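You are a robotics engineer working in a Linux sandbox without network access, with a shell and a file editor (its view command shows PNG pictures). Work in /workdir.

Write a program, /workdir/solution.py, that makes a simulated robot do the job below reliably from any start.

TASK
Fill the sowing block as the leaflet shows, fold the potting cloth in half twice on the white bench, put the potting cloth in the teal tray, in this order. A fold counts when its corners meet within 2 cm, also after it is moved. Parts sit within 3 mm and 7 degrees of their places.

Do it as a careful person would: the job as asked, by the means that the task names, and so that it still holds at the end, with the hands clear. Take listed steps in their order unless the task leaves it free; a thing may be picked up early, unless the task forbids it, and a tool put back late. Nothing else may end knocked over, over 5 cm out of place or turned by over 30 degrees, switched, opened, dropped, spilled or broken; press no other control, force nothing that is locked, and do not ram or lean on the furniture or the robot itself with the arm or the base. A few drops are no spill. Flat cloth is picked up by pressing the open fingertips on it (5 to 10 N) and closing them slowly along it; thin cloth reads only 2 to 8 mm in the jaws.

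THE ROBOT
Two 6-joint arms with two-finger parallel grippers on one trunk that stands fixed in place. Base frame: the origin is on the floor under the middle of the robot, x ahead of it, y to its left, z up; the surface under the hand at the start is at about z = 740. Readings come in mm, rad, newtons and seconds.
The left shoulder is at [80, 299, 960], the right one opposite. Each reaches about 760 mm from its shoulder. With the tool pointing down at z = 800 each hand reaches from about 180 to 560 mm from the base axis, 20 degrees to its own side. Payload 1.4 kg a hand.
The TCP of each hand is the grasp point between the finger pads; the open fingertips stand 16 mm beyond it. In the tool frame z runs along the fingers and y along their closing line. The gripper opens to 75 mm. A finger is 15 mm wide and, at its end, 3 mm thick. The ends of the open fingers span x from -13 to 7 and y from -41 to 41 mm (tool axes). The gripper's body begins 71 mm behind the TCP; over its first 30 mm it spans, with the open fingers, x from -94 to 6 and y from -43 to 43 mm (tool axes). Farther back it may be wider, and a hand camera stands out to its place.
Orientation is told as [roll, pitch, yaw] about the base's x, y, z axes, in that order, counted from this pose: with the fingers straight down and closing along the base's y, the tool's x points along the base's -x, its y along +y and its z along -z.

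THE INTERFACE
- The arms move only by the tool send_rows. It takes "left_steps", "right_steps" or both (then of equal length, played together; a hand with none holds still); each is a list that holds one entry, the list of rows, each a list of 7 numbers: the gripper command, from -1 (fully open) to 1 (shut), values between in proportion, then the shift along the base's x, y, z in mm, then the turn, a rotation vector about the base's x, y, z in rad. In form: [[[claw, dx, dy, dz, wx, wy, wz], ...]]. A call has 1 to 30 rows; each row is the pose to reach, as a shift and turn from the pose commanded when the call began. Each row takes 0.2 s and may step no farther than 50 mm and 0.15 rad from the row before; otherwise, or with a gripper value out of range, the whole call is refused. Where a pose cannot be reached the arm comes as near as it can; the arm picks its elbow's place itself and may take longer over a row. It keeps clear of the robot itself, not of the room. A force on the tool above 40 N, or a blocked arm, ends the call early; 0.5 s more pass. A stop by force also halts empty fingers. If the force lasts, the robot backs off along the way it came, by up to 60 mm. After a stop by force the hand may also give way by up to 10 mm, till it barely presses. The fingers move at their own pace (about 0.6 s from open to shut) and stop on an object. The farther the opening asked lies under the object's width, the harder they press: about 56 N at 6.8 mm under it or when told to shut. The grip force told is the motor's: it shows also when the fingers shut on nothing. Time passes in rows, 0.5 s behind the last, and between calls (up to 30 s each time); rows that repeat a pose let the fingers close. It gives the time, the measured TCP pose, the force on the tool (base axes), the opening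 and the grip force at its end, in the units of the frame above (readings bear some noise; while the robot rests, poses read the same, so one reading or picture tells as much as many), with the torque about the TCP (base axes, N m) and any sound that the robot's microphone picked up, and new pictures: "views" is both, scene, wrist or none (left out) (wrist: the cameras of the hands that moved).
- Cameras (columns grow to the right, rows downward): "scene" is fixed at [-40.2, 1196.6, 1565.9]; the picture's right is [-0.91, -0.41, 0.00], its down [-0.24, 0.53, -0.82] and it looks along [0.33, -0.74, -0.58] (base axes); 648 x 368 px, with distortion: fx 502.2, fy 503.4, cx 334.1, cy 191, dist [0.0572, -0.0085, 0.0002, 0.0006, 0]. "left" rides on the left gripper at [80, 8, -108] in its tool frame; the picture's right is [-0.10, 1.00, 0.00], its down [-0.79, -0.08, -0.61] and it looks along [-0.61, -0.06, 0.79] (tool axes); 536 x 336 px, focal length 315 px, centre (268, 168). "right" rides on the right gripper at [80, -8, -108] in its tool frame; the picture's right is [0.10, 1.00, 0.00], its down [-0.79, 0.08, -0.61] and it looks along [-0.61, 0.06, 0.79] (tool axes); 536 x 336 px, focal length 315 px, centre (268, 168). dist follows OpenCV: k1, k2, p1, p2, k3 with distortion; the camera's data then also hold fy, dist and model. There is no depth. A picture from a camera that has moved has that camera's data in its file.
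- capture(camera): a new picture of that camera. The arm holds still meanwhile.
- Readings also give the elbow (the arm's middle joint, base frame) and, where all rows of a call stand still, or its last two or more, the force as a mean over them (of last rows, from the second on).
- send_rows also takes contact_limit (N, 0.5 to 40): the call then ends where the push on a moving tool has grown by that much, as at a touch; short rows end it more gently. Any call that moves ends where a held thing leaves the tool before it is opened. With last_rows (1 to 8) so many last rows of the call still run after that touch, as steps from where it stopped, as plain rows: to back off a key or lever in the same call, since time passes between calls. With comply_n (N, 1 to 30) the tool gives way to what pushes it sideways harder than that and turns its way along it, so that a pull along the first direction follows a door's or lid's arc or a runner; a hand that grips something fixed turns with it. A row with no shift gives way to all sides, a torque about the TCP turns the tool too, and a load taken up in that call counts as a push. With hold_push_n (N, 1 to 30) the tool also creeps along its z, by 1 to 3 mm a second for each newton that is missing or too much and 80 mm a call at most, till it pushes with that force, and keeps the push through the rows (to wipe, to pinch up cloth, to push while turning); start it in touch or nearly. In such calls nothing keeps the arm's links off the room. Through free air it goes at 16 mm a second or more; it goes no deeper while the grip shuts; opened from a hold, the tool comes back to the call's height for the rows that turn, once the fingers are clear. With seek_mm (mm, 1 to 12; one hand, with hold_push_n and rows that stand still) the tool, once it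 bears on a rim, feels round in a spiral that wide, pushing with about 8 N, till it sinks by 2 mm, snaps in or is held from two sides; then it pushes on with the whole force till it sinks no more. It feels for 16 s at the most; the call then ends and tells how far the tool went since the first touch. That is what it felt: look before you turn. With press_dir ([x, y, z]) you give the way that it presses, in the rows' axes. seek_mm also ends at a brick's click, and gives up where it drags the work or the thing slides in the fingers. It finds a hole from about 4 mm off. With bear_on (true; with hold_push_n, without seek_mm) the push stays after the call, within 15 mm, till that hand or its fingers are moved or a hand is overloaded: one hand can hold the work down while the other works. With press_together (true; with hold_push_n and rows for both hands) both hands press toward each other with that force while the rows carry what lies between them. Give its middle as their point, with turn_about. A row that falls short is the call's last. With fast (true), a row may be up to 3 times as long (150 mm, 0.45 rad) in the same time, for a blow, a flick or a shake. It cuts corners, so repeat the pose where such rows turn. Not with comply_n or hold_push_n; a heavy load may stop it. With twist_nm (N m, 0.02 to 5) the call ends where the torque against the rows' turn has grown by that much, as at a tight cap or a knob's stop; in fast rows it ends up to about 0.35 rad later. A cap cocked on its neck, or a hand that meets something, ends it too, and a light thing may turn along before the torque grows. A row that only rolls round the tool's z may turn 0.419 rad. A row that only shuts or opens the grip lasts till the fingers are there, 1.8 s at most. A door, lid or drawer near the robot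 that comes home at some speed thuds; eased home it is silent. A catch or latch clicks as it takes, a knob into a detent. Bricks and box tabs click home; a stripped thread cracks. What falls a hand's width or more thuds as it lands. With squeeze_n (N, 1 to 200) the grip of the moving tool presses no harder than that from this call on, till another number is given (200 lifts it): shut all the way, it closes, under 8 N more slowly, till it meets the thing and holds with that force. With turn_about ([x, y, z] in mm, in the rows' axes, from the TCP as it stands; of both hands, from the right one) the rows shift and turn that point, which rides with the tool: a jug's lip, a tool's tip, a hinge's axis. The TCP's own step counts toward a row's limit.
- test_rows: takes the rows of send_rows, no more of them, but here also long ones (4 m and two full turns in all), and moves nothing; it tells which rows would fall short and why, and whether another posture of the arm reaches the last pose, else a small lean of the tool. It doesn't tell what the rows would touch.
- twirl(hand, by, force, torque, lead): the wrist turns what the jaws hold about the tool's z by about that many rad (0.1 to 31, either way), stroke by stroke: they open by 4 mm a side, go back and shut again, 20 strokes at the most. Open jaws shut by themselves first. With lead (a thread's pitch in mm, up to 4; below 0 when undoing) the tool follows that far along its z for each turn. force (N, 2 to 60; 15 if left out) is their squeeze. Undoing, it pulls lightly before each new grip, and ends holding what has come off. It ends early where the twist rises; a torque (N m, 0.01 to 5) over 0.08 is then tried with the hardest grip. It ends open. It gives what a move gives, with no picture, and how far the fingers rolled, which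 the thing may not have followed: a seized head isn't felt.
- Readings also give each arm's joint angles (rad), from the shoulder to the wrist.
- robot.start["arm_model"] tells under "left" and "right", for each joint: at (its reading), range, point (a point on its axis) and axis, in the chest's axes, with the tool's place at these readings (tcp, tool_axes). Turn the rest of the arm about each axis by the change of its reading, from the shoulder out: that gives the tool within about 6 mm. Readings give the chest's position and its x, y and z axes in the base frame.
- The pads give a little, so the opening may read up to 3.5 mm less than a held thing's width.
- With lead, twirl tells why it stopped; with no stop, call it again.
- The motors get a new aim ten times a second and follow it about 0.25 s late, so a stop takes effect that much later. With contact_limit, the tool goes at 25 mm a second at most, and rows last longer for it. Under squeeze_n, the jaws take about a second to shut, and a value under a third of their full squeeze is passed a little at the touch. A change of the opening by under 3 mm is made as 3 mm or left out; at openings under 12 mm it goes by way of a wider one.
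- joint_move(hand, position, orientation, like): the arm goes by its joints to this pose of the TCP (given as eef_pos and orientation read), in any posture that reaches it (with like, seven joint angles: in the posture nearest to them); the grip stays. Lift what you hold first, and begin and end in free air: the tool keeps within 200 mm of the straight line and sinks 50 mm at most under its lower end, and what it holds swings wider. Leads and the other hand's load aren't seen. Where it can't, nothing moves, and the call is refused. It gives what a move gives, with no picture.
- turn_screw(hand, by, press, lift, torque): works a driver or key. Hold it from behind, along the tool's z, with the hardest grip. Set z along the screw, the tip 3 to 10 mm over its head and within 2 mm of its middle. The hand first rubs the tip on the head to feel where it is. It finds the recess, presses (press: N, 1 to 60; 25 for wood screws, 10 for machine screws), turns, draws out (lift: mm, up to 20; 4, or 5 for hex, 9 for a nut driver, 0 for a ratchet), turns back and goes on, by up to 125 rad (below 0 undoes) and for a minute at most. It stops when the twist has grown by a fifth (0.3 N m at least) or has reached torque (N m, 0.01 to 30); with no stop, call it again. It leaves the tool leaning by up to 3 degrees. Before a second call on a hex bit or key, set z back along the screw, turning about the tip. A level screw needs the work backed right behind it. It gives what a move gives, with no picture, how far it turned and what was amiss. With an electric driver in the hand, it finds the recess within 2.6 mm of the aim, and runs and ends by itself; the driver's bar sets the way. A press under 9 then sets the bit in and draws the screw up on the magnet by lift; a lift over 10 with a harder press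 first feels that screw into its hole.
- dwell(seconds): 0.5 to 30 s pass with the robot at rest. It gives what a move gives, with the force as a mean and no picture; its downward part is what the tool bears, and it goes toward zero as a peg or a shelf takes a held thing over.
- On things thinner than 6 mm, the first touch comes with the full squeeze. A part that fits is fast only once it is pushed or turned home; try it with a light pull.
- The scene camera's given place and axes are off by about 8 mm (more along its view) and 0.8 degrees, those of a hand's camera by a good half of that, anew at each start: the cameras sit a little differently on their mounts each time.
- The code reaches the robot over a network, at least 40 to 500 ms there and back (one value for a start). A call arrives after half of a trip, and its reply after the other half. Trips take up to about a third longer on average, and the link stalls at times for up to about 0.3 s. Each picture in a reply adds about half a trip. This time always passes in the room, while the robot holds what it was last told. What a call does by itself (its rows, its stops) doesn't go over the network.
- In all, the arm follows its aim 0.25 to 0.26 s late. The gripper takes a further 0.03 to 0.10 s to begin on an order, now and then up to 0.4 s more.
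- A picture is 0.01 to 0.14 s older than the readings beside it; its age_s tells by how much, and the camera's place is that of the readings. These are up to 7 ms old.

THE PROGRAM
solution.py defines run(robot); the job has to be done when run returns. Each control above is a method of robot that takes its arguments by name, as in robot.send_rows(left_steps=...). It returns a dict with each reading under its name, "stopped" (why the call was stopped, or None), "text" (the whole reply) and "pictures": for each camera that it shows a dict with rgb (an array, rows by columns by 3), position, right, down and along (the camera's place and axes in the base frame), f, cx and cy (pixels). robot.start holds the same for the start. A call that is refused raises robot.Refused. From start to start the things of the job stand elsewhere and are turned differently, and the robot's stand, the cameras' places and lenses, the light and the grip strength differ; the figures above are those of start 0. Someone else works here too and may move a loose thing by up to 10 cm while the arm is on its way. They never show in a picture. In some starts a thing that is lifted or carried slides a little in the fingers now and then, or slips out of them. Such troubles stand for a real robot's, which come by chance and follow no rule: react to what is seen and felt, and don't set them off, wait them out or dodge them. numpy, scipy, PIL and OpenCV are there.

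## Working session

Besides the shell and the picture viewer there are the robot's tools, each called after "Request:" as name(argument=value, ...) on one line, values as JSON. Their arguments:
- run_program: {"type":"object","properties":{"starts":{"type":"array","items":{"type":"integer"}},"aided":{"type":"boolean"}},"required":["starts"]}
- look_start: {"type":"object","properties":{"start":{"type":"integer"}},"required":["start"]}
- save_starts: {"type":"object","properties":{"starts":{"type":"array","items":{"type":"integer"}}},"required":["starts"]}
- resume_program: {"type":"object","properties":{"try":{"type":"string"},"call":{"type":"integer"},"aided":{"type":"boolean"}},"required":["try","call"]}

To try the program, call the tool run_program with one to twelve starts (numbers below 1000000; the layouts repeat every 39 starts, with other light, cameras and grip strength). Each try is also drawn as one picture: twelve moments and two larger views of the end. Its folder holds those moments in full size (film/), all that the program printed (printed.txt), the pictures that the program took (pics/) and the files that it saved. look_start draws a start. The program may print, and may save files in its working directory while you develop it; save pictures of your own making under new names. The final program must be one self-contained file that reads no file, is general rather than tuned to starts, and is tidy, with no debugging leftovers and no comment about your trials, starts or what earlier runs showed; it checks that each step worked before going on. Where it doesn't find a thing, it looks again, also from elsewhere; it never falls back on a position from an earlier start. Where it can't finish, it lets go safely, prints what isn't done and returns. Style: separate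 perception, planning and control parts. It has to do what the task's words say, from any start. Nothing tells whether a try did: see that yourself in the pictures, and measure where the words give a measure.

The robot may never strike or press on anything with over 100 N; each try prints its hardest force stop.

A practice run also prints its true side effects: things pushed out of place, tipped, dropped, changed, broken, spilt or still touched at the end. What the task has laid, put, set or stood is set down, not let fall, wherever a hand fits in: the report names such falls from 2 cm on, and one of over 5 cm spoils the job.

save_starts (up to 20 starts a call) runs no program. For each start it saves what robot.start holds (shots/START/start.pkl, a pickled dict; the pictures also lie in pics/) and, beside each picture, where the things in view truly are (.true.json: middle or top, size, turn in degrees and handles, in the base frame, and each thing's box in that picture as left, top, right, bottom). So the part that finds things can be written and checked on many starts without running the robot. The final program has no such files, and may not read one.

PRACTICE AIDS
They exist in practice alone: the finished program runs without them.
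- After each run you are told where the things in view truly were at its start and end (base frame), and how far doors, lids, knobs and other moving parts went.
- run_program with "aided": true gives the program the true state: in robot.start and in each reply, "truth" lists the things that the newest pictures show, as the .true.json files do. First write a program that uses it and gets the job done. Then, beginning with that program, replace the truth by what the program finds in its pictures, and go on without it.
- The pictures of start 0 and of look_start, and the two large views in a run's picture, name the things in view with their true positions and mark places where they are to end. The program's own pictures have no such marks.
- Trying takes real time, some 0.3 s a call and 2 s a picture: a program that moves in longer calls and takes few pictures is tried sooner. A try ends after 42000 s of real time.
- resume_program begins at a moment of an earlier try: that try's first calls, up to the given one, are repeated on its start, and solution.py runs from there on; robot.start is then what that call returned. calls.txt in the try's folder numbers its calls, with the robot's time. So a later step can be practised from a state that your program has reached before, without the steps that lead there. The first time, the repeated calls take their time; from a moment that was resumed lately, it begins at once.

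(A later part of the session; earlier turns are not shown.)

```bash
cd /workdir; cat src/00_head.py src/10_things.py src/60_control.py
```

```text
"""Fill the sowing block, fold the potting cloth twice and put it in the teal tray.

Lengths are in mm and angles in rad. Poses are 4x4 matrices, in the base frame unless said otherwise.
The file runs from geometry and the models of the things through perception, planning and control to the job.
"""
import itertools
from dataclasses import dataclass

import cv2
import numpy as np
from scipy.optimize import least_squares
from scipy.spatial.transform import Rotation

DEG = np.pi / 180
UP = np.array([0.0, 0.0, 1.0])


class Failure(Exception):
    """A step that did not work."""


# ======================================================================================================
# Geometry
# ======================================================================================================

def rot(vector):
    return Rotation.from_rotvec(vector).as_matrix()


def rotvec(matrix):
    return Rotation.from_matrix(matrix).as_rotvec()


def unit(vectors):
    return vectors / np.maximum(np.linalg.norm(vectors, axis=-1, keepdims=True), 1e-9)


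def wrap(angle):
    return (angle + np.pi) % (2 * np.pi) - np.pi


def heading(vector):
    return np.arctan2(vector[..., 1], vector[..., 0])


def grid_of(*axes):
    """All combinations of the values on the axes, one to a row."""
    return np.stack(np.meshgrid(*axes, indexing="ij"), -1).reshape(-1, len(axes)).astype(float)


def about(axis, angles):
    """Turns about a coordinate axis, for one angle or an array of them."""
    i, j = (axis + 1) % 3, (axis + 2) % 3
    turns = np.zeros(np.shape(angles) + (3, 3))
    turns[..., axis, axis] = 1
    turns[..., i, i] = turns[..., j, j] = np.cos(angles)
    turns[..., j, i] = np.sin(angles)
    turns[..., i, j] = -np.sin(angles)
    return turns


def pose_of(position, axes=np.eye(3)):
    position = np.asarray(position, float)
    pose = np.zeros(np.broadcast_shapes(position.shape[:-1], axes.shape[:-2]) + (4, 4))
    pose[..., :3, :3], pose[..., :3, 3], pose[..., 3, 3] = axes, position, 1
    return pose


def apply(pose, points):
    """Points given in the pose's frame, in the outer frame; a stack of poses gives a stack of points."""
    points = np.asarray(points, float)
    origin = pose[..., :3, 3] if points.ndim == 1 else pose[..., None, :3, 3]
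    return points @ np.swapaxes(pose[..., :3, :3], -1, -2) + origin


def nudged(pose, twist):
    """The pose shifted by twist[:3] and turned about its own origin by twist[3:], in outer axes."""
    return pose_of(pose[..., :3, 3] + twist[..., :3], rot(twist[..., 3:]) @ pose[..., :3, :3])


def twist_between(start, end):
    turn = end[..., :3, :3] @ np.swapaxes(start[..., :3, :3], -1, -2)
    return np.concatenate([end[..., :3, 3] - start[..., :3, 3], rotvec(turn)], -1)


def shifted(pose, shift):
    return pose_of(pose[..., :3, 3] + shift, pose[..., :3, :3])


def tool_pose(position, yaw=0.0, tilt=0.0, lean=0.0):
    """Fingers down and closing across the yaw; tilt points them ahead, lean to the left."""
    return pose_of(position, about(2, yaw) @ about(0, lean) @ about(1, np.pi - np.asarray(tilt)))


def poses_between(start, end, step, turn=0.11):
    """Evenly spaced poses after start up to end."""
    twist = twist_between(start, end)
    size = np.linalg.norm(twist.reshape(-1, 2, 3), axis=2) / [step, turn]
    return np.array([nudged(start, twist * share) for share in np.linspace(0, 1, int(size.max()) + 2)[1:]])


class Kinematics:
    """An arm as heading, shoulder, elbow, wrist pitch, wrist swing and roll; works on stacks of poses."""

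    LIMITS = np.array([[-2.4, 2.4], [-1.45, 1.95], [0.36, 2.7], [-1.2, 1.72], [-1.45, 1.45], [-1.93, 1.93]])

    def __init__(self, start, side):
        model = start["arm_model"][side]
        points, axes = np.array(model["point"]), np.array(model["axis"])
        wrist = points[5] + axes[5] * ((points[6] - points[5]) @ axes[5])
        self.base = np.array(start["chest position"]) + [points[0, 0], points[0, 1], points[1, 2]]
        self.setback = np.linalg.norm((points[1] - points[0])[:2])
        self.links = np.linalg.norm([points[3] - points[1], points[4] - points[3], wrist - points[4]], axis=1)
        self.hand = np.array(model["tool_axes"]) @ (model["tcp"] - wrist)

    def chain(self, joints):
        """The places of shoulder, elbow, wrist pitch joint and wrist centre."""
        pitch = np.cumsum(joints[..., 1:4], -1)
        zero = np.zeros_like(pitch[..., :1])
        out = self.setback + np.cumsum(np.concatenate([zero, self.links * np.sin(pitch)], -1), -1)
        up = np.cumsum(np.concatenate([zero, self.links * np.cos(pitch)], -1), -1)
        return self.base + np.stack([out * np.cos(joints[..., :1]), out * np.sin(joints[..., :1]), up], -1)

    def forward(self, joints):
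        axes = (about(2, joints[..., 0]) @ about(1, joints[..., 1:4].sum(-1))
                @ about(0, joints[..., 4]) @ about(2, joints[..., 5]))
        return pose_of(self.chain(joints)[..., 3, :] + axes @ self.hand, axes)

    def inverse(self, pose):
        wrist = apply(pose, -self.hand) - self.base
        bearing = heading(wrist)
        axes = about(2, -bearing) @ pose[..., :3, :3]
        pitch = np.arctan2(axes[..., 0, 2], axes[..., 2, 2]) % (2 * np.pi)
        swing = -np.arcsin(np.clip(axes[..., 1, 2], -1, 1))
        roll = np.arctan2(axes[..., 1, 0], axes[..., 1, 1])
        upper, fore, last = self.links
        out = np.hypot(wrist[..., 0], wrist[..., 1]) - self.setback - last * np.sin(pitch)
        up = wrist[..., 2] - last * np.cos(pitch)
        elbow = np.arccos(np.clip((out**2 + up**2 - upper**2 - fore**2) / (2 * upper * fore), -1, 1))
        shoulder = np.arctan2(out, up) - np.arctan2(fore * np.sin(elbow), upper + fore * np.cos(elbow))
        return np.stack([bearing, shoulder, elbow, pitch - shoulder - elbow, swing, roll], -1)

    def levers(self, joints):
        """How hard the hand's weight turns each joint, in units of a 300 mm lever."""
        pose, chain = self.forward(joints), self.chain(joints)
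        arms = apply(pose, [-44.0, 0.0, -130.0])[..., None, :] - chain
        plane = about(2, joints[..., 0])
        swing_axis = (plane @ about(1, joints[..., 1:4].sum(-1)))[..., 0]
        axes = np.stack([plane[..., 1]] * 3 + [swing_axis], -2)
        levers = np.zeros(joints.shape)
        levers[..., 1:5] = (np.cross(arms, -UP) * axes).sum(-1) / 300
        return levers


# ======================================================================================================
# The things: hand, block and parts
# ======================================================================================================

BENCH = 740.0
TRUNK_MIDDLE, TRUNK_HALF = np.array([0.0, 0.0, 827.0]), np.array([160.0, 430.0, 33.0])


def line_points(start, end, step):
    """Points along a line, away from its ends, and its direction at each."""
    start, end = np.asarray(start, float), np.asarray(end, float)
    count = max(2, int(np.linalg.norm(end - start) / step))
    shares = np.arange(1, count + 1)[:, None] / (count + 1)
    return start + (end - start) * shares, np.tile(unit(end - start), (count, 1))


def box_distance(points, half):
    """Distance from points to a box around the origin; below zero inside."""
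    beyond = np.abs(points) - half
    return np.linalg.norm(np.maximum(beyond, 0), axis=-1) + np.minimum(beyond.max(-1), 0)


def joined(pieces):
    return tuple(np.concatenate(column) for column in zip(*pieces))


class Hand:
    """The gripper's shape in the tool frame."""

    OPEN = 75.0
    TIP = 16.0
    FINGER_OUTLINE = np.array([[6.4, 23, -50], [6, 7.2, -11.3], [5.9, 2.4, 16], [5, 0, 16], [-5.2, 0, 16],
                               [-17.2, 0, 2.9], [-40.7, 0, -33]])

    @classmethod
    def outline(cls, gap):
        corners = [(cls.FINGER_OUTLINE + [0, gap / 2, 0]) * [1, side, 1] for side in (1, -1)]
        return joined(line_points(a, b, 2.5) for finger in corners for a, b in zip(finger, finger[1:]))

    @classmethod
    def hulls(cls, gap):
        """Convex pieces that together cover what the hand's own camera sees of it."""
        tip = [[6, 0, 16], [6, 2.4, 16], [-5.2, 0, 16], [-17.2, 0, 2.9], [6, 7.2, -11.3], [6, 0, -11.3], [-27, 0, -12]]
        root = [[6, 7.2, -11.3], [6, 0, -11.3], [-27, 0, -12], [6.4, 23, -50], [6.4, 24, -70], [6, 0, -70], [-65, 0, -70]]
        plate = grid_of([8, -30], [-70, 70], [-63, -75])
        return [(np.array(piece) + [0, gap / 2, 0]) * [1, side, 1] for piece in (tip, root) for side in (1, -1)] + [plate]

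    @classmethod
    def balls(cls, gap):
        """Rows of x, y, z and radius that fill the fingers, the body and the camera."""
        rows = []
        for z in (14.5, 9, 2, -6, -15, -25, -36, -48, -58):
            back = np.interp(z, [-47, -33, -14, 4, 16], [-88, -58, -38, -19, -7])
            radius = np.interp(z, [-50, -11, 16], [23, 7.2, 2.6]) / 2
            for x in np.linspace(back + radius, 6 - radius, int((6 - back) / (4 + radius)) + 1):
                rows += [[x, side * (gap / 2 + radius), z, radius] for side in (1, -1)]
        rows += [[x, y, -77, 15] for x in (-82, -57, -32, -7) for y in (-42, -14, 14, 42)]
        rows += [[x, 0, -122, 9] for x in (0, 18, 36, 54, 72)]
        return np.array(rows + [[90, 0, -122, 24], [-44, 0, -115, 36], [-44, 0, -185, 70]])

    @classmethod
    def on_tips(cls, tips, axes):
        """Tool poses with the fingers' ends over the given points and their lowest corner at that height."""
        corners = apply(pose_of(np.zeros(3), axes), grid_of([-5.2, 5.9], [-4, 4], [0]))
        return pose_of(tips - axes[..., 2] * cls.TIP - corners[..., 2].min(-1)[..., None] * UP, axes)


class Block:
    """The sowing block. Its frame lies in the middle of its top, with y toward the colour marks."""

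    HALF = np.array([128.0, 58.0])
    HEIGHT = 28.0
    TOP = BENCH + HEIGHT
    CHAMFER = 1.2
    HOLE_DEPTH = 18.0
    HOLES = np.array([[x, y, 0.0] for y in (30, -30) for x in (-102, -51, 0, 51, 102)])
    BORES = np.array([24, 24, 24, 24, 24, 38, 32, 28, 31, 26]) / 2
    CORNERS = np.c_[HALF * [[-1, -1], [1, -1], [1, 1], [-1, 1]], np.zeros(4)]

    @classmethod
    def outline(cls, eye):
        """The edges seen from a point: points and directions."""
        pieces = []
        for a, b in zip(cls.CORNERS, np.roll(cls.CORNERS, -1, 0)):
            pieces.append(line_points(a, b, 4))
            if (eye - a) @ np.cross(b - a, UP) > 0:
                pieces.append(line_points(a - cls.HEIGHT * UP, b - cls.HEIGHT * UP, 4))
        for hole in cls.HOLES[:5]:
            mark = hole + [[-12, 16.5, 0.2], [12, 16.5, 0.2], [12, 25, 0.2], [-12, 25, 0.2]]
            pieces += [line_points(a, b, 3) for a, b in zip(mark, np.roll(mark, -1, 0))]
        turns = about(2, np.arange(32) * np.pi / 16)
        for hole, bore in zip(cls.HOLES, cls.BORES):
            inner = hole + turns[..., 0] * bore - cls.CHAMFER * UP
            covered = ((eye - inner) * turns[..., 0]).sum(1) > (eye - inner)[:, 2]
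            pieces.append((np.where(covered[:, None], hole + turns[..., 0] * (bore + cls.CHAMFER), inner), turns[..., 1]))
        return joined(pieces)

    @classmethod
    def hull(cls):
        return np.r_[cls.CORNERS, cls.CORNERS - cls.HEIGHT * UP]

    @classmethod
    def distance(cls, points):
        """Distance from points in the block's frame to its body."""
        return box_distance(points + cls.HEIGHT / 2 * UP, np.r_[cls.HALF, cls.HEIGHT / 2])


class Outline:
    """A level rectangle by half its size, with five stations on each side from +x round to -y; bulges move them outward."""

    def __init__(self, half, bulges=0.0):
        self.half = np.array(half, float)
        self.normals = np.repeat(about(2, np.arange(4) * np.pi / 2)[..., 0], 5, 0)
        along = np.cross(UP, self.normals) * np.tile([-0.9, -0.45, 0, 0.45, 0.9], 4)[:, None]
        self.points = (self.normals + along) * np.r_[half, 0] + self.normals * np.reshape(bulges, (-1, 1))


class Cloth:
    """The potting cloth with its wavy hem: open, folded once and folded twice. The last fold lies at -x of its frame."""

    TOP = BENCH + 1
    OPEN = Outline([171, 162], [[1, 0, 7, 2, 1], [-5, -12, -8, -7, 0], [1, -10, -6, -6, 2], [-1, -1, 8, 5, 5]])
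    STRIP = Outline([84, 162])
    PACKET = Outline([81, 85])


class Tray:
    """The teal tray. Its frame lies on the bench under its middle."""

    INNER = np.array([107.0, 117.0])
    OUTER = Outline(INNER + 4)
    FLOOR, RIM = BENCH + 4, BENCH + 25


def frame_at(position, yaw):
    """A level pose on the open cloth's top."""
    position = np.asarray(position, float)
    return pose_of(np.concatenate([position[..., :2], np.full(position.shape[:-1] + (1,), Cloth.TOP)], -1), about(2, yaw))


def place_of(frame):
    """The x, y and yaw of a level frame."""
    return np.r_[frame[:2, 3], heading(frame[:3, 0])]


# ======================================================================================================
# Control
# ======================================================================================================

class Arm:
    """One arm's readings and commands. The command leads the wanted joints by the lag that friction causes.

    The load is a list of hulls in the tool frame.
    """

    FRICTION = np.array([1.5, 4.0, 2.0, 0.7, 1.0, 1.2]) / 1000
    STIFFNESS = np.array([80.0, 80.0, 80.0, 12.0, 12.0, 12.0]) * 1000

    def __init__(self, start, side):
        self.side, self.rig = side, Rig(start, side)
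        self.kinematics = self.rig.kinematics
        self.touching = True
        self.read(start)
        self.take_stock()
        self.opening, self.load = self.gap, []

    def read(self, reply):
        self.joints = self.kinematics.inverse(read_pose(reply, self.side))
        self.gap = reply[self.side + "_finger_gap"]
        self.force = np.array(reply[self.side + "_contact_force"])
        if not self.touching:
            self.lag = self.command - self.joints

    def take_stock(self):
        """Go on from where the arm stands, as the robot does after a call that ended early."""
        self.command, self.lag, self.drift = self.joints, np.zeros(6), np.zeros(6)

    @property
    def pose(self):
        return self.rig.tool(self.joints)

    @property
    def balls(self):
        return arm_balls(self.kinematics, self.joints)

    @property
    def wanted(self):
        return self.command - self.lag

    @property
    def goal(self):
        return self.rig.tool(self.wanted)

    def bearing(self, joints, force):
        """How far the soft joints must be led past their values for the fingertips to press down with a force."""
        def height(values):
            return apply(self.kinematics.forward(values), Hand.TIP * UP)[..., 2]

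        return force * (height(joints)[..., None] - height(joints[..., None, :] + 1e-4 * np.eye(6))) / 1e-4 / self.STIFFNESS

    def rows(self, commands, gaps):
        origin = self.kinematics.forward(self.command)
        return [[float(np.clip(1 - 2 * gap / Hand.OPEN, -1, 1)), *map(float, twist_between(origin, pose))]
                for pose, gap in zip(self.kinematics.forward(commands), gaps)]


class Body:
    """Moves the arms and takes their pictures."""

    def __init__(self, robot):
        self.robot = robot
        self.left, self.right = self.arms = Arm(robot.start, "left"), Arm(robot.start, "right")

    def other(self, arm):
        return self.right if arm is self.left else self.left

    def read(self, reply):
        for arm in self.arms:
            arm.read(reply)
        return reply

    def play(self, ways, gaps=None, rest=0, touching=False, **options):
        """Lead arms through wanted joint values while their fingers go evenly to new gaps.

        Tells whether all rows ran. In free air the lag is measured anew at the end.
        """
        count = max(len(way) for way in ways.values())
        tracks = {}
        for arm, way in ways.items():
            way = np.r_[way, np.repeat(way[-1:], count + rest - len(way), 0)]
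            ahead = way[np.minimum(np.arange(len(way)) + 1, len(way) - 1)] - np.r_[[arm.wanted], way[:-1]]
            lags = []
            for step in ahead:
                drift = np.where(np.abs(step) > 0.0004, np.sign(step), arm.drift)
                arm.lag, arm.drift = arm.lag + arm.FRICTION * (drift - arm.drift), drift
                lags.append(arm.lag)
            gap = (gaps or {}).get(arm, arm.opening)
            tracks[arm] = way + lags, np.interp(np.arange(1, len(way) + 1), [0, count], [arm.opening, gap])
        for first in range(0, count + rest, 30):
            part = {arm: (commands[first:first + 30], widths[first:first + 30]) for arm, (commands, widths) in tracks.items()}
            steps = {arm.side + "_steps": [arm.rows(*part[arm])] for arm in part}
            reply = self.robot.send_rows(views="none", **steps, **options)
            for arm, (commands, widths) in part.items():
                arm.command, arm.opening, arm.touching = commands[-1], widths[-1], touching
            self.read(reply)
            if reply["stopped"] or "out of reach" in reply["text"]:
                for arm in part:
                    arm.take_stock()
                return False
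        return True

    def allows(self, arm, poses):
        """Whether the robot finds these tool poses within its reach and clear of itself."""
        rows = arm.rows(arm.rig.joints_for(poses), [arm.opening] * len(poses))
        return "short" not in self.robot.test_rows(**{arm.side + "_steps": [rows]})["text"]

    def follow_all(self, courses, step=30.0, gaps=None, **options):
        """Move tools in straight lines through equally many poses each, in step with each other."""
        stops = np.array([[arm.goal, *poses] for arm, poses in courses.items()])
        lines = np.concatenate([poses_between(stops[:, k], stops[:, k + 1], step) for k in range(stops.shape[1] - 1)])
        return self.play({arm: arm.rig.joints_for(lines[:, k]) for k, arm in enumerate(courses)}, gaps, **options)

    def follow(self, arm, poses, step=30.0, **options):
        return self.follow_all({arm: poses}, step, **options)

    def travel(self, arm, joints, gap=None):
        """Go from one raised posture to another."""
        if np.abs(joints - arm.wanted).max() < 0.02 and gap in (None, arm.opening):
            return True
        way = high_way(arm.kinematics, arm.wanted, joints, arm.load, self.other(arm).balls)
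        return self.play({arm: way}, None if gap is None else {arm: gap}, rest=1)

    def settle(self, arm, pose, point, across=0.6, upright=2.0, tries=6):
        """Correct the arm till a point that rides with the tool is where the pose puts it; tells whether it is.

        Small level misses are left to the wrist, whose friction throws the tool off least.
        """
        for _ in range(tries):
            miss = apply(arm.pose, point) - apply(pose, point)
            say('   settle',miss,twist_between(pose,arm.pose)[3:]/DEG)  # DEV
            if np.hypot(*miss[:2]) < across and abs(miss[2]) < upright:
                return True
            steps = np.eye(6)[3:5] * 0.001
            slopes = (apply(arm.rig.tool(arm.joints + steps), point) - apply(arm.pose, point)).T
            turns = np.linalg.solve(slopes[:2], -0.85 * miss[:2])
            if abs(miss[2] + slopes[2] @ turns) < upright and np.abs(turns).max() < 25:
                self.play({arm: (arm.wanted + turns @ steps)[None]}, rest=1)
            else:
                self.follow(arm, [nudged(arm.pose, 0.8 * twist_between(arm.pose, pose))], 3.0, rest=1)
        return False

    def grip(self, arm, gap, force=200):
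        """Open or shut the fingers, and tell the gap that they reach."""
        self.play({arm: arm.wanted[None]}, {arm: gap}, rest=1, touching=True, squeeze_n=force)
        return arm.gap

    def look(self, arm):
        """A picture taken at rest."""
        for _ in range(3):
            before = arm.pose
            self.read(self.robot.dwell(seconds=0.5))
            if np.abs(twist_between(before, arm.pose) * [1, 1, 1, 150, 150, 150]).max() < 1.0:
                break
        other = [centre + radius * grid_of(*[[-1, 1]] * 3) for centre, radius in zip(*self.other(arm).balls)]
        return View(self.robot.capture(camera=arm.side)["pictures"][arm.side], arm.rig, arm.joints, arm.gap, arm.load, other)
```

```bash
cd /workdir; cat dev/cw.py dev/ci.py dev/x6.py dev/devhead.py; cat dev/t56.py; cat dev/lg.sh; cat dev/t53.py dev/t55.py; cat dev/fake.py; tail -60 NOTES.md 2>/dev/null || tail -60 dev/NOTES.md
```

```text
FARM={16:(309.1,319.4),55:(306.4,332.4),94:(301.1,256.2),133:(279.7,277.1),172:(293.9,264.8),211:(303.7,253.7),250:(324.6,272.0)}
ints=lambda a:' '.join('%d'%round(v) if v==v else '-' for v in np.ravel(a))
def setup(robot):
    global SHOT
    robot,W=begin(robot); F=Folding(W); T=robot.T; F.robot=robot
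    F.number=next((k for k,v in FARM.items() if np.abs(np.array(robot.start['left_eef_pos'][:2])-v).max()<1.5),W.number)
    W.places={p:pose_of([*T[p.name]['centre'][:2],BENCH]) for p in PARTS if p.name in T}; init=Site.__init__
    def site(s,*a):
        init(s,*a); s.boxes['block']=(s.boxes['block'][0],np.r_[Block.HALF,15]); s.boxes.update({p.name:(P,np.array([16,16,80])) for p,P in W.places.items() if P[1,3]<260})
    Site.__init__=site
    def shot(tag):
        W.body.read(robot.dwell(seconds=.5)); robot.capture(camera='scene'); t=T['potting cloth']; C=np.array(t['own_corners']); n=_CLOCK[0]
        if tag in('pinched','hang','laid','gripped','in'):
            for a in W.body.arms: robot.capture(camera=a.side)
        say('SHOT',tag,n,' '.join('%d,%d,%d'%tuple(c-[0,0,740]) for c in C),'top',int(t['top_z']-740),'g',W.left.gap,W.right.gap)
        if tag in('start','slid','fold','tray'):
            c=F.cloth; D=apply(np.linalg.inv(c.frame),C)[:,:2]; kind={Cloth.OPEN:'O',Cloth.STRIP:'S',Cloth.PACKET:'P'}[c.outline]
            d=lambda i,j:np.linalg.norm(C[i]-C[j]); sp=0 if kind=='O' else max(d(0,3),d(1,2)) if kind=='S' else max(d(i,j) for i in range(4) for j in range(4))
            say('RESULT',kind,tag,round(sp),'at',ints(place_of(c.frame)/[1,1,DEG]),'|',' '.join('%d,%d'%tuple(np.round(p)) for p in D)); say('OFFS',kind,' | '.join(map(ints,c.offsets.reshape(4,5))))
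    SHOT=shot; return F
def run(robot):
    F=setup(robot); v=dict(V[F.number]); say('RESULT',v); vary(F,v)
    try: F.run()
    except Exception: say('RESULT FAILED',traceback.format_exc()[-300:]); SHOT('end')
def vary(F,v):
    F.OPTIONS={1:v.pop('f',{}),2:v}; F.put_away=lambda:None
D=dict; A=D(insets=(52,17),shifts=(-2,-7)); B=D(insets=(48,28),gaps=(75,75),shifts=(-1,-1)); C=D(insets=(52,17),shifts=(4,-3))
V={16:A,55:A,94:A,13:A,133:B,172:B,11:B,250:C,211:C,12:C}
import pickle, time, traceback
_TXT=open('log.txt','w'); _CLOCK=[0,0]; LIMIT=[1300]
def say(*a): print(f'[{_CLOCK[0]} {_CLOCK[1]:.0f}s]',*a,file=_TXT,flush=True)
np.set_printoptions(precision=2,suppress=True,linewidth=200)
class Recorder:
    def __init__(s,robot):
        s.robot=robot; s.start=robot.start; s.Refused=robot.Refused; s.f=open('log.pkl','wb'); pickle.dump(('start',{},robot.start),s.f); s.T={}; s.note(robot.start)
    def note(s,r):
        for t in r.get('truth',[]): s.T.setdefault(t['name'],{}).update(t)
    def __getattr__(s,n):
        def call(**k):
            r=getattr(s.robot,n)(**k); pickle.dump((n,k,r),s.f); s.f.flush(); _CLOCK[0]+=1; _CLOCK[1]=r.get('time_s',_CLOCK[1]); s.note(r); s.last=r
            if _CLOCK[1]>LIMIT[0]: LIMIT[0]=1e9; raise TimeoutError('dev limit')
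            if r.get('stopped') or (n=='send_rows' and 'out of reach' in r['text']): say('STOP',r['stopped'] or [l[:5]+l[l.find('(row'):] for l in r['text'].split(chr(10)) if 'out of reach' in l])
            return r
        return call
def mark(view,tag,outline=None,pose=None,usable=None,pts=()):
    im=(view.edges**2-8).clip(0,255)
    if usable is not None: im[usable<.5]=im[usable<.5]*[1,.75,1]+[20,0,20]
    im=im.clip(0,255).astype(np.uint8)
    if outline is not None: pts=apply(pose,outline(apply(np.linalg.inv(pose),view.camera[:3,3]))[0])
    for u in (view.project(np.array(pts))+.5 if len(pts) else ()):
        if 0<=u[0]<im.shape[1] and 0<=u[1]<im.shape[0]: im[int(u[1]),int(u[0])]=(0,255,255)
    cv2.imwrite(f'm{_CLOCK[0]:04d}_{tag}.jpg',np.ascontiguousarray(im[::-1,::-1,::-1]),[1,92])
SHOT=lambda tag:None
import sys; sys.argv=['x']; exec(open('/workdir/dev/fake.py').read().split("if __name__")[0])
from solution import about,DEG,pose_of,Hand,apply,UP
n=16; l=LAY[n]; r=Fake(n); F=S.setup(r); W=F.workplace; F.watch.edge=160; t=l['tray']; F.watch.tray=S.Trace(S.Tray.OUTER,S.frame_at(t[:2],t[2]*S.DEG),np.zeros(20))
W.places={}; site=F.watch.site; site.boxes['block']=(site.boxes['block'][0],np.r_[128,58,72])
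def axes(side,facing,phi,beta,gam):
    z=np.array([0,side,0.]); y=np.array([0,0,facing*1.]); R0=np.c_[np.cross(y,z),y,z]
    return about(1,phi*DEG)@about(0,-side*beta*DEG)@about(2,-side*gam*DEG)@R0
for xm,yt in ((400,0),):
  for side,rig,y in((1,F.rigs[1],yt-158),(-1,F.rigs[0],yt-12)):
    for facing in(1,-1):
      for gam in(0,):
        print('side',side,'facing',facing,'gam',gam,'cam x at start',axes(side,facing,0,45,gam)[0,0].round(1))
        for phi,beta,dx,z in((0,45,-140,3),(30,30,-120,50),(60,15,-70,110),(90,0,0,135),(120,-15,70,110),(150,-30,120,50),(180,-45,140,8)):
            T=Hand.on_tips(np.array([xm+dx,y,741.+z]),axes(side,facing,phi,beta,gam)); st,J=site.strains(rig,T[None],10)
            print('  ',phi,np.round(J[0]/DEG),np.round(st[0],1))
#!/bin/bash
# lg.sh RUN [pattern] : compact logs
for d in /workdir/runs/$1_start*; do echo "== ${d##*_start}"; grep -v settle $d/log.txt | grep -E "${2:-.}" | cut -c1-${3:-170} | sed 's/^\[[0-9]* [0-9]*s\] *//; s/SHOT //; s/; the commanded.*//'; done
"""t53.py runs tag:cam... : wide crops of wrist pictures at SHOT tags; cam L/R = last picture of that camera before the shot"""
from common import *; import re,sys
ims=[]; tags=sys.argv[2:]; runs=sys.argv[1].split(','); runs=[r if '_' in r else runs[0].split('_')[0]+'_start'+r for r in runs]
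for run in runs:
    log=open(f'/workdir/runs/{run}/log.txt').read(); L=calls(run)
    for t in tags:
        tag,cam=t.split(':'); k=-1
        if tag[-1].isdigit(): tag,k=tag[:-1],int(tag[-1])-1
        m=[m for m in re.finditer(r'SHOT (\S+) (\d+) (.*) top',log) if m.group(1)==tag][k]; n=int(m.group(2)); side='left' if cam in'lL' else 'right'
        p=L[n+(1 if cam=='l' else 2)][2]['pictures'][side] if cam in'lr' else [x[2]['pictures'][side] for x in L[:n] if side in x[2].get('pictures',{})][-1]
        im=p['rgb'][::-1,::-1][126:].astype(float); im=(im*170/np.percentile(im,80)).clip(0,255).astype(np.uint8)
        ims.append(label(im.copy(),run.split('start')[1]+' '+t))
save('a.png',grid(ims,len(tags) if len(tags)>1 else 3))
"""t55.py RUN starts tags : zoomed scene crops at SHOT tags (tagN = Nth)"""
from common import *; import re,sys
ims=[]
for st in sys.argv[2].split(','):
    run=f'{sys.argv[1]}_start{st}'; log=open(f'/workdir/runs/{run}/log.txt').read(); L=calls(run)
    for tag in sys.argv[3:]:
        k=-1; t=tag
        if tag[-1].isdigit(): t,k=tag[:-1],int(tag[-1])-1
        ms=[m for m in re.finditer(r'SHOT (\S+) (\d+) (.*) top',log) if m.group(1)==t]
        if not ms or k>=len(ms): ims.append(np.zeros((5,5,3),np.uint8)); continue
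        n=int(ms[k].group(2)); r=L[n][2]; p=r['pictures']['scene']; T=[x for x in r['truth'] if x['name']=='potting cloth']
        c=np.array(T[0]['centre'] if T else [400,-100,760])-p['position']; u=p['cx']+p['f']*(c@p['right'])/(c@p['along']); v=p['cy']+p['f']*(c@p['down'])/(c@p['along'])
        im=cv2.getRectSubPix(p['rgb'],(110,90),(float(u),float(v))); ims.append(label(up(im,3),st+' '+tag))
save('a.png',grid(ims,len(sys.argv)-3))
"""dry run of solution.py with a perfect robot and an ideal cloth"""
import sys,os,numpy as np,pickle; sys.path.insert(0,'/workdir'); from common import *
LAY=pickle.load(open('/workdir/dev/layouts.pkl','rb')); os.makedirs('/tmp/fk',exist_ok=True); os.chdir('/tmp/fk')
import solution as S
class Fake:
    Refused=ValueError
    def __init__(s,n):
        s.start=dict(load(n)); s.T=truth(n); s.start['truth']=list(s.T.values()); s.t=0
        s.P={a:S.read_pose(s.start,a) for a in ('left','right')}; s.g={a:75. for a in s.P}; s.k={a:S.Kinematics(s.start,a) for a in s.P}; s.wr=999
    def reply(s):
        r=dict(stopped=None,text='',time_s=s.t,truth=list(s.T.values()),pictures={})
        for a,P in s.P.items(): r.update({a+'_eef_pos':P[:3,3].tolist(),a+'_orientation':Rot.from_matrix(P[:3,:3]@S.about(1,-np.pi)).as_euler('xyz').tolist(),a+'_finger_gap':max(s.g[a],2.),a+'_contact_force':[0,0,0]})
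        return r
    def send_rows(s,**k):
        ways={}
        for a in s.P:
            if a+'_steps' in k:
                rows=np.array(k[a+'_steps'][0]); d=np.diff(np.r_[np.zeros((1,6)),rows[:,1:]],axis=0); R=Rot.from_rotvec(np.r_[np.zeros((1,3)),rows[:,4:]])
                assert np.linalg.norm(d[:,:3],axis=1).max()<=50.01 and (R[1:]*R[:-1].inv()).magnitude().max()<=.1501,('step',a,np.linalg.norm(d[:,:3],axis=1).max(),(R[1:]*R[:-1].inv()).magnitude().max())
                ways[a]=S.nudged(s.P[a],rows[:,1:]); s.P[a]=ways[a][-1]; s.g[a]=(1-rows[-1,0])*37.5; n=len(rows)
        d=S.room_between(*[S.arm_balls(s.k[a],s.k[a].inverse(ways.get(a,s.P[a][None]))) for a in s.P]); s.wr=min(s.wr,d.min()); d.min()<10 and print("CLOSE",S._CLOCK[0],d.argmin(),n,round(d.min()),end=" |")
        s.t+=n*.2+.5; return s.reply()
    def dwell(s,seconds): s.t+=seconds; return s.reply()
    def test_rows(s,**k): return dict(text='fine')
    def capture(s,camera): return dict(pictures={camera:s.start['pictures'][camera]})
if __name__=='__main__':
    tr=lambda o,f:S.Trace(o,f,np.zeros(20)); um=S.Watch.unmoved
    S.Watch.find_cloth=lambda s,o,f:(s.look_over(S.apply(f,o.points),1),tr(o,f))[1]; S.Watch.find_tray=lambda s,v=():None; S.Watch.unmoved=lambda *a:True
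    S.say=lambda *a: print(*a,end=' |') if str(a[0]).strip().startswith(('haul','slide','STOP')[:int(os.environ.get('K',3))]) else None
    for n in map(int,sys.argv[1:]):
        l=LAY[n%39]; C=l['C']; c=C.mean(0); t=l['tray'] or [c[0],c[1]-320,-90]
        def survey(s): s.edge=max(160,l['edge']); s.tray=tr(S.Tray.OUTER,S.frame_at(t[:2],t[2]*S.DEG)); return tr(S.Cloth.OPEN,S.frame_at(c,S.heading(C[0]+C[3]-C[1]-C[2])-np.pi/2))
        S.Watch.survey=survey; S._CLOCK[:]=0,0; r=S.Recorder(Fake(n)); W=S.Workplace(r); W.block=S.pose_of([*l['block'][:2],768],S.about(2,l['block'][2]*S.DEG)); print(n,np.round(t),end=' ')
        try: S.Folding(W).run()
        except S.Failure as e: print('FAIL',e,end='')
        print(round(S._CLOCK[1]))
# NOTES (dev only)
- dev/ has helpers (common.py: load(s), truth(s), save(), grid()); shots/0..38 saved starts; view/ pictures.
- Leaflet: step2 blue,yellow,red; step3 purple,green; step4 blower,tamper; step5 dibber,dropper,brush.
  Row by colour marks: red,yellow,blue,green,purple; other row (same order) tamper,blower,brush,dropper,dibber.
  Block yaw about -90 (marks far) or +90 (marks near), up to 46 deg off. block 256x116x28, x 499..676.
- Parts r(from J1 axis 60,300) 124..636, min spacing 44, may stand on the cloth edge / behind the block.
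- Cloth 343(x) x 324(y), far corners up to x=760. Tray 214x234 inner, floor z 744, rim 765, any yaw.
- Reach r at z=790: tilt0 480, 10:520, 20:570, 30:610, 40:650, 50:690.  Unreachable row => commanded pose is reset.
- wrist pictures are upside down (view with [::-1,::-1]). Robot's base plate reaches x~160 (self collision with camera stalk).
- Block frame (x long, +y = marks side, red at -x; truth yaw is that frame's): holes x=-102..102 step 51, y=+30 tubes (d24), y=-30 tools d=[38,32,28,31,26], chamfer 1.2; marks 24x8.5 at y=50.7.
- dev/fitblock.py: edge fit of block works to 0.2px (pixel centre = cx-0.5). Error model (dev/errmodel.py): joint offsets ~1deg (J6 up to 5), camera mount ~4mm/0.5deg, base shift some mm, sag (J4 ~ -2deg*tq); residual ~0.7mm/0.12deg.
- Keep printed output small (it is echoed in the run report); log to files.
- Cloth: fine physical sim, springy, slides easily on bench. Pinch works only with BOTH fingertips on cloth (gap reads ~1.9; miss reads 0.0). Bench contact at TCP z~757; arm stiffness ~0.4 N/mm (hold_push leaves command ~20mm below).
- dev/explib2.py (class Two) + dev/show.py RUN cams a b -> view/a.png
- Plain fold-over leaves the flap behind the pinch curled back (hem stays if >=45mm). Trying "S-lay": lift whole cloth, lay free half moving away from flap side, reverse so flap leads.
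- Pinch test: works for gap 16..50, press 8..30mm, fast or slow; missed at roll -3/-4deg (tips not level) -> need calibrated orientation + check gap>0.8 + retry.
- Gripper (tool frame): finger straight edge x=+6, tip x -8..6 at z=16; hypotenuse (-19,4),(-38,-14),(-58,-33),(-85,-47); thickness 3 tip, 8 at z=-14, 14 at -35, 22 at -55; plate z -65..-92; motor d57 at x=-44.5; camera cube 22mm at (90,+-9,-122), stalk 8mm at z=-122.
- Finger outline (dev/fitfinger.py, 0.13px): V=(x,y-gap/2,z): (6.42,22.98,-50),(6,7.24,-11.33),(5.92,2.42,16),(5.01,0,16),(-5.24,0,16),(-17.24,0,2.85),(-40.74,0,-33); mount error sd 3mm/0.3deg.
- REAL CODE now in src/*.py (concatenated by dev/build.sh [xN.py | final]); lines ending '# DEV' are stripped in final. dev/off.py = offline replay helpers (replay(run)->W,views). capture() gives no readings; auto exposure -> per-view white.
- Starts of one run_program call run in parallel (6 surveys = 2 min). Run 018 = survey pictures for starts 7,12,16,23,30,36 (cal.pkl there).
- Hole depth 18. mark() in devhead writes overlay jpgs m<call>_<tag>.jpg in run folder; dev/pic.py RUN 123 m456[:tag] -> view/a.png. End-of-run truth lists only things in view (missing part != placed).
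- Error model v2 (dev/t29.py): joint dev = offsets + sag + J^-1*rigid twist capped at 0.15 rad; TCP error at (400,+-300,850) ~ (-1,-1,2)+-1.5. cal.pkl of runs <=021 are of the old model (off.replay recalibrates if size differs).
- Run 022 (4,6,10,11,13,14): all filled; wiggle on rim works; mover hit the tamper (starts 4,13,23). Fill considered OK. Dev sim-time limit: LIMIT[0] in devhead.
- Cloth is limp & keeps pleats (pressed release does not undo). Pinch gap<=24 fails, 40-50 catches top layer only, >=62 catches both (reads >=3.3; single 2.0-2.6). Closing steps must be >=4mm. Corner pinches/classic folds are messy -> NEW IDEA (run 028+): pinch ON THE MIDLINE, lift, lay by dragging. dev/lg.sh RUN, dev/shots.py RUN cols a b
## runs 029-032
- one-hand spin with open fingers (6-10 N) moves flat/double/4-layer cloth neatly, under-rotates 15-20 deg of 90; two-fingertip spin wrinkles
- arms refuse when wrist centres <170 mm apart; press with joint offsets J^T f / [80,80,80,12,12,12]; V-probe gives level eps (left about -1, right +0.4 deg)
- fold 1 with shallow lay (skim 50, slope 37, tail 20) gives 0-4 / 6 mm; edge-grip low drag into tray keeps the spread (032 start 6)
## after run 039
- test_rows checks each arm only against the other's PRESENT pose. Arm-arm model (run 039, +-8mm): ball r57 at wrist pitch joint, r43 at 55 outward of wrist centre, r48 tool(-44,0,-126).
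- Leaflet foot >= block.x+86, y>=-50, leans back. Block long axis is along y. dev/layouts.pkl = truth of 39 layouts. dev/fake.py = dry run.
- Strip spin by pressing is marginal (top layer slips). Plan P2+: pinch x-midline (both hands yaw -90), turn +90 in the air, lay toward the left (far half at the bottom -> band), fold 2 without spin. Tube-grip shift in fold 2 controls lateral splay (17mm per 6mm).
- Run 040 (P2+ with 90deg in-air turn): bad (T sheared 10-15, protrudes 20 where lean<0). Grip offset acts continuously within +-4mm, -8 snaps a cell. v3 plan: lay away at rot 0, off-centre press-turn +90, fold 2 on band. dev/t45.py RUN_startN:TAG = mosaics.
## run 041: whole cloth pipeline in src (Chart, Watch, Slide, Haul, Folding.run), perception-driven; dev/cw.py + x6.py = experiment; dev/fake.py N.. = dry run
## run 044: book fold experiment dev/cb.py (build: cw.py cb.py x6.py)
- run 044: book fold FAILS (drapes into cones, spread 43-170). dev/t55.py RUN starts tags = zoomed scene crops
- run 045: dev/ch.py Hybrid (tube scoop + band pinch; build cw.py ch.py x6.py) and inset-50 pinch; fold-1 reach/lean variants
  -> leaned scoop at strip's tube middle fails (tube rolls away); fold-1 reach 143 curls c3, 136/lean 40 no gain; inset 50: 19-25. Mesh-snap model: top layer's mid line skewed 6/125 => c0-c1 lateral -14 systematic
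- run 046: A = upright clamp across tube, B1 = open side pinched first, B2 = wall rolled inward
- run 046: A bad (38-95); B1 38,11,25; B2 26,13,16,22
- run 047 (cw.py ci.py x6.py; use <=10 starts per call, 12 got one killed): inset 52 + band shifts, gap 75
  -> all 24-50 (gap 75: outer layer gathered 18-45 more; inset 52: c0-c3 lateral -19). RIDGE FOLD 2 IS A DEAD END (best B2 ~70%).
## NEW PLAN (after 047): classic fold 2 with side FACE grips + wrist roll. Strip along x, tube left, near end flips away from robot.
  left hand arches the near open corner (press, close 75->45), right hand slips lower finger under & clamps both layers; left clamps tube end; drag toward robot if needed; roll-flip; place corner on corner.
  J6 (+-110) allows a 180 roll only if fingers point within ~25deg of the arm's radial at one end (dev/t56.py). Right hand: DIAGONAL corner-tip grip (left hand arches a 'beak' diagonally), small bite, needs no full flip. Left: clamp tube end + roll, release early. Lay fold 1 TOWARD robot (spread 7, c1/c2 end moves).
```

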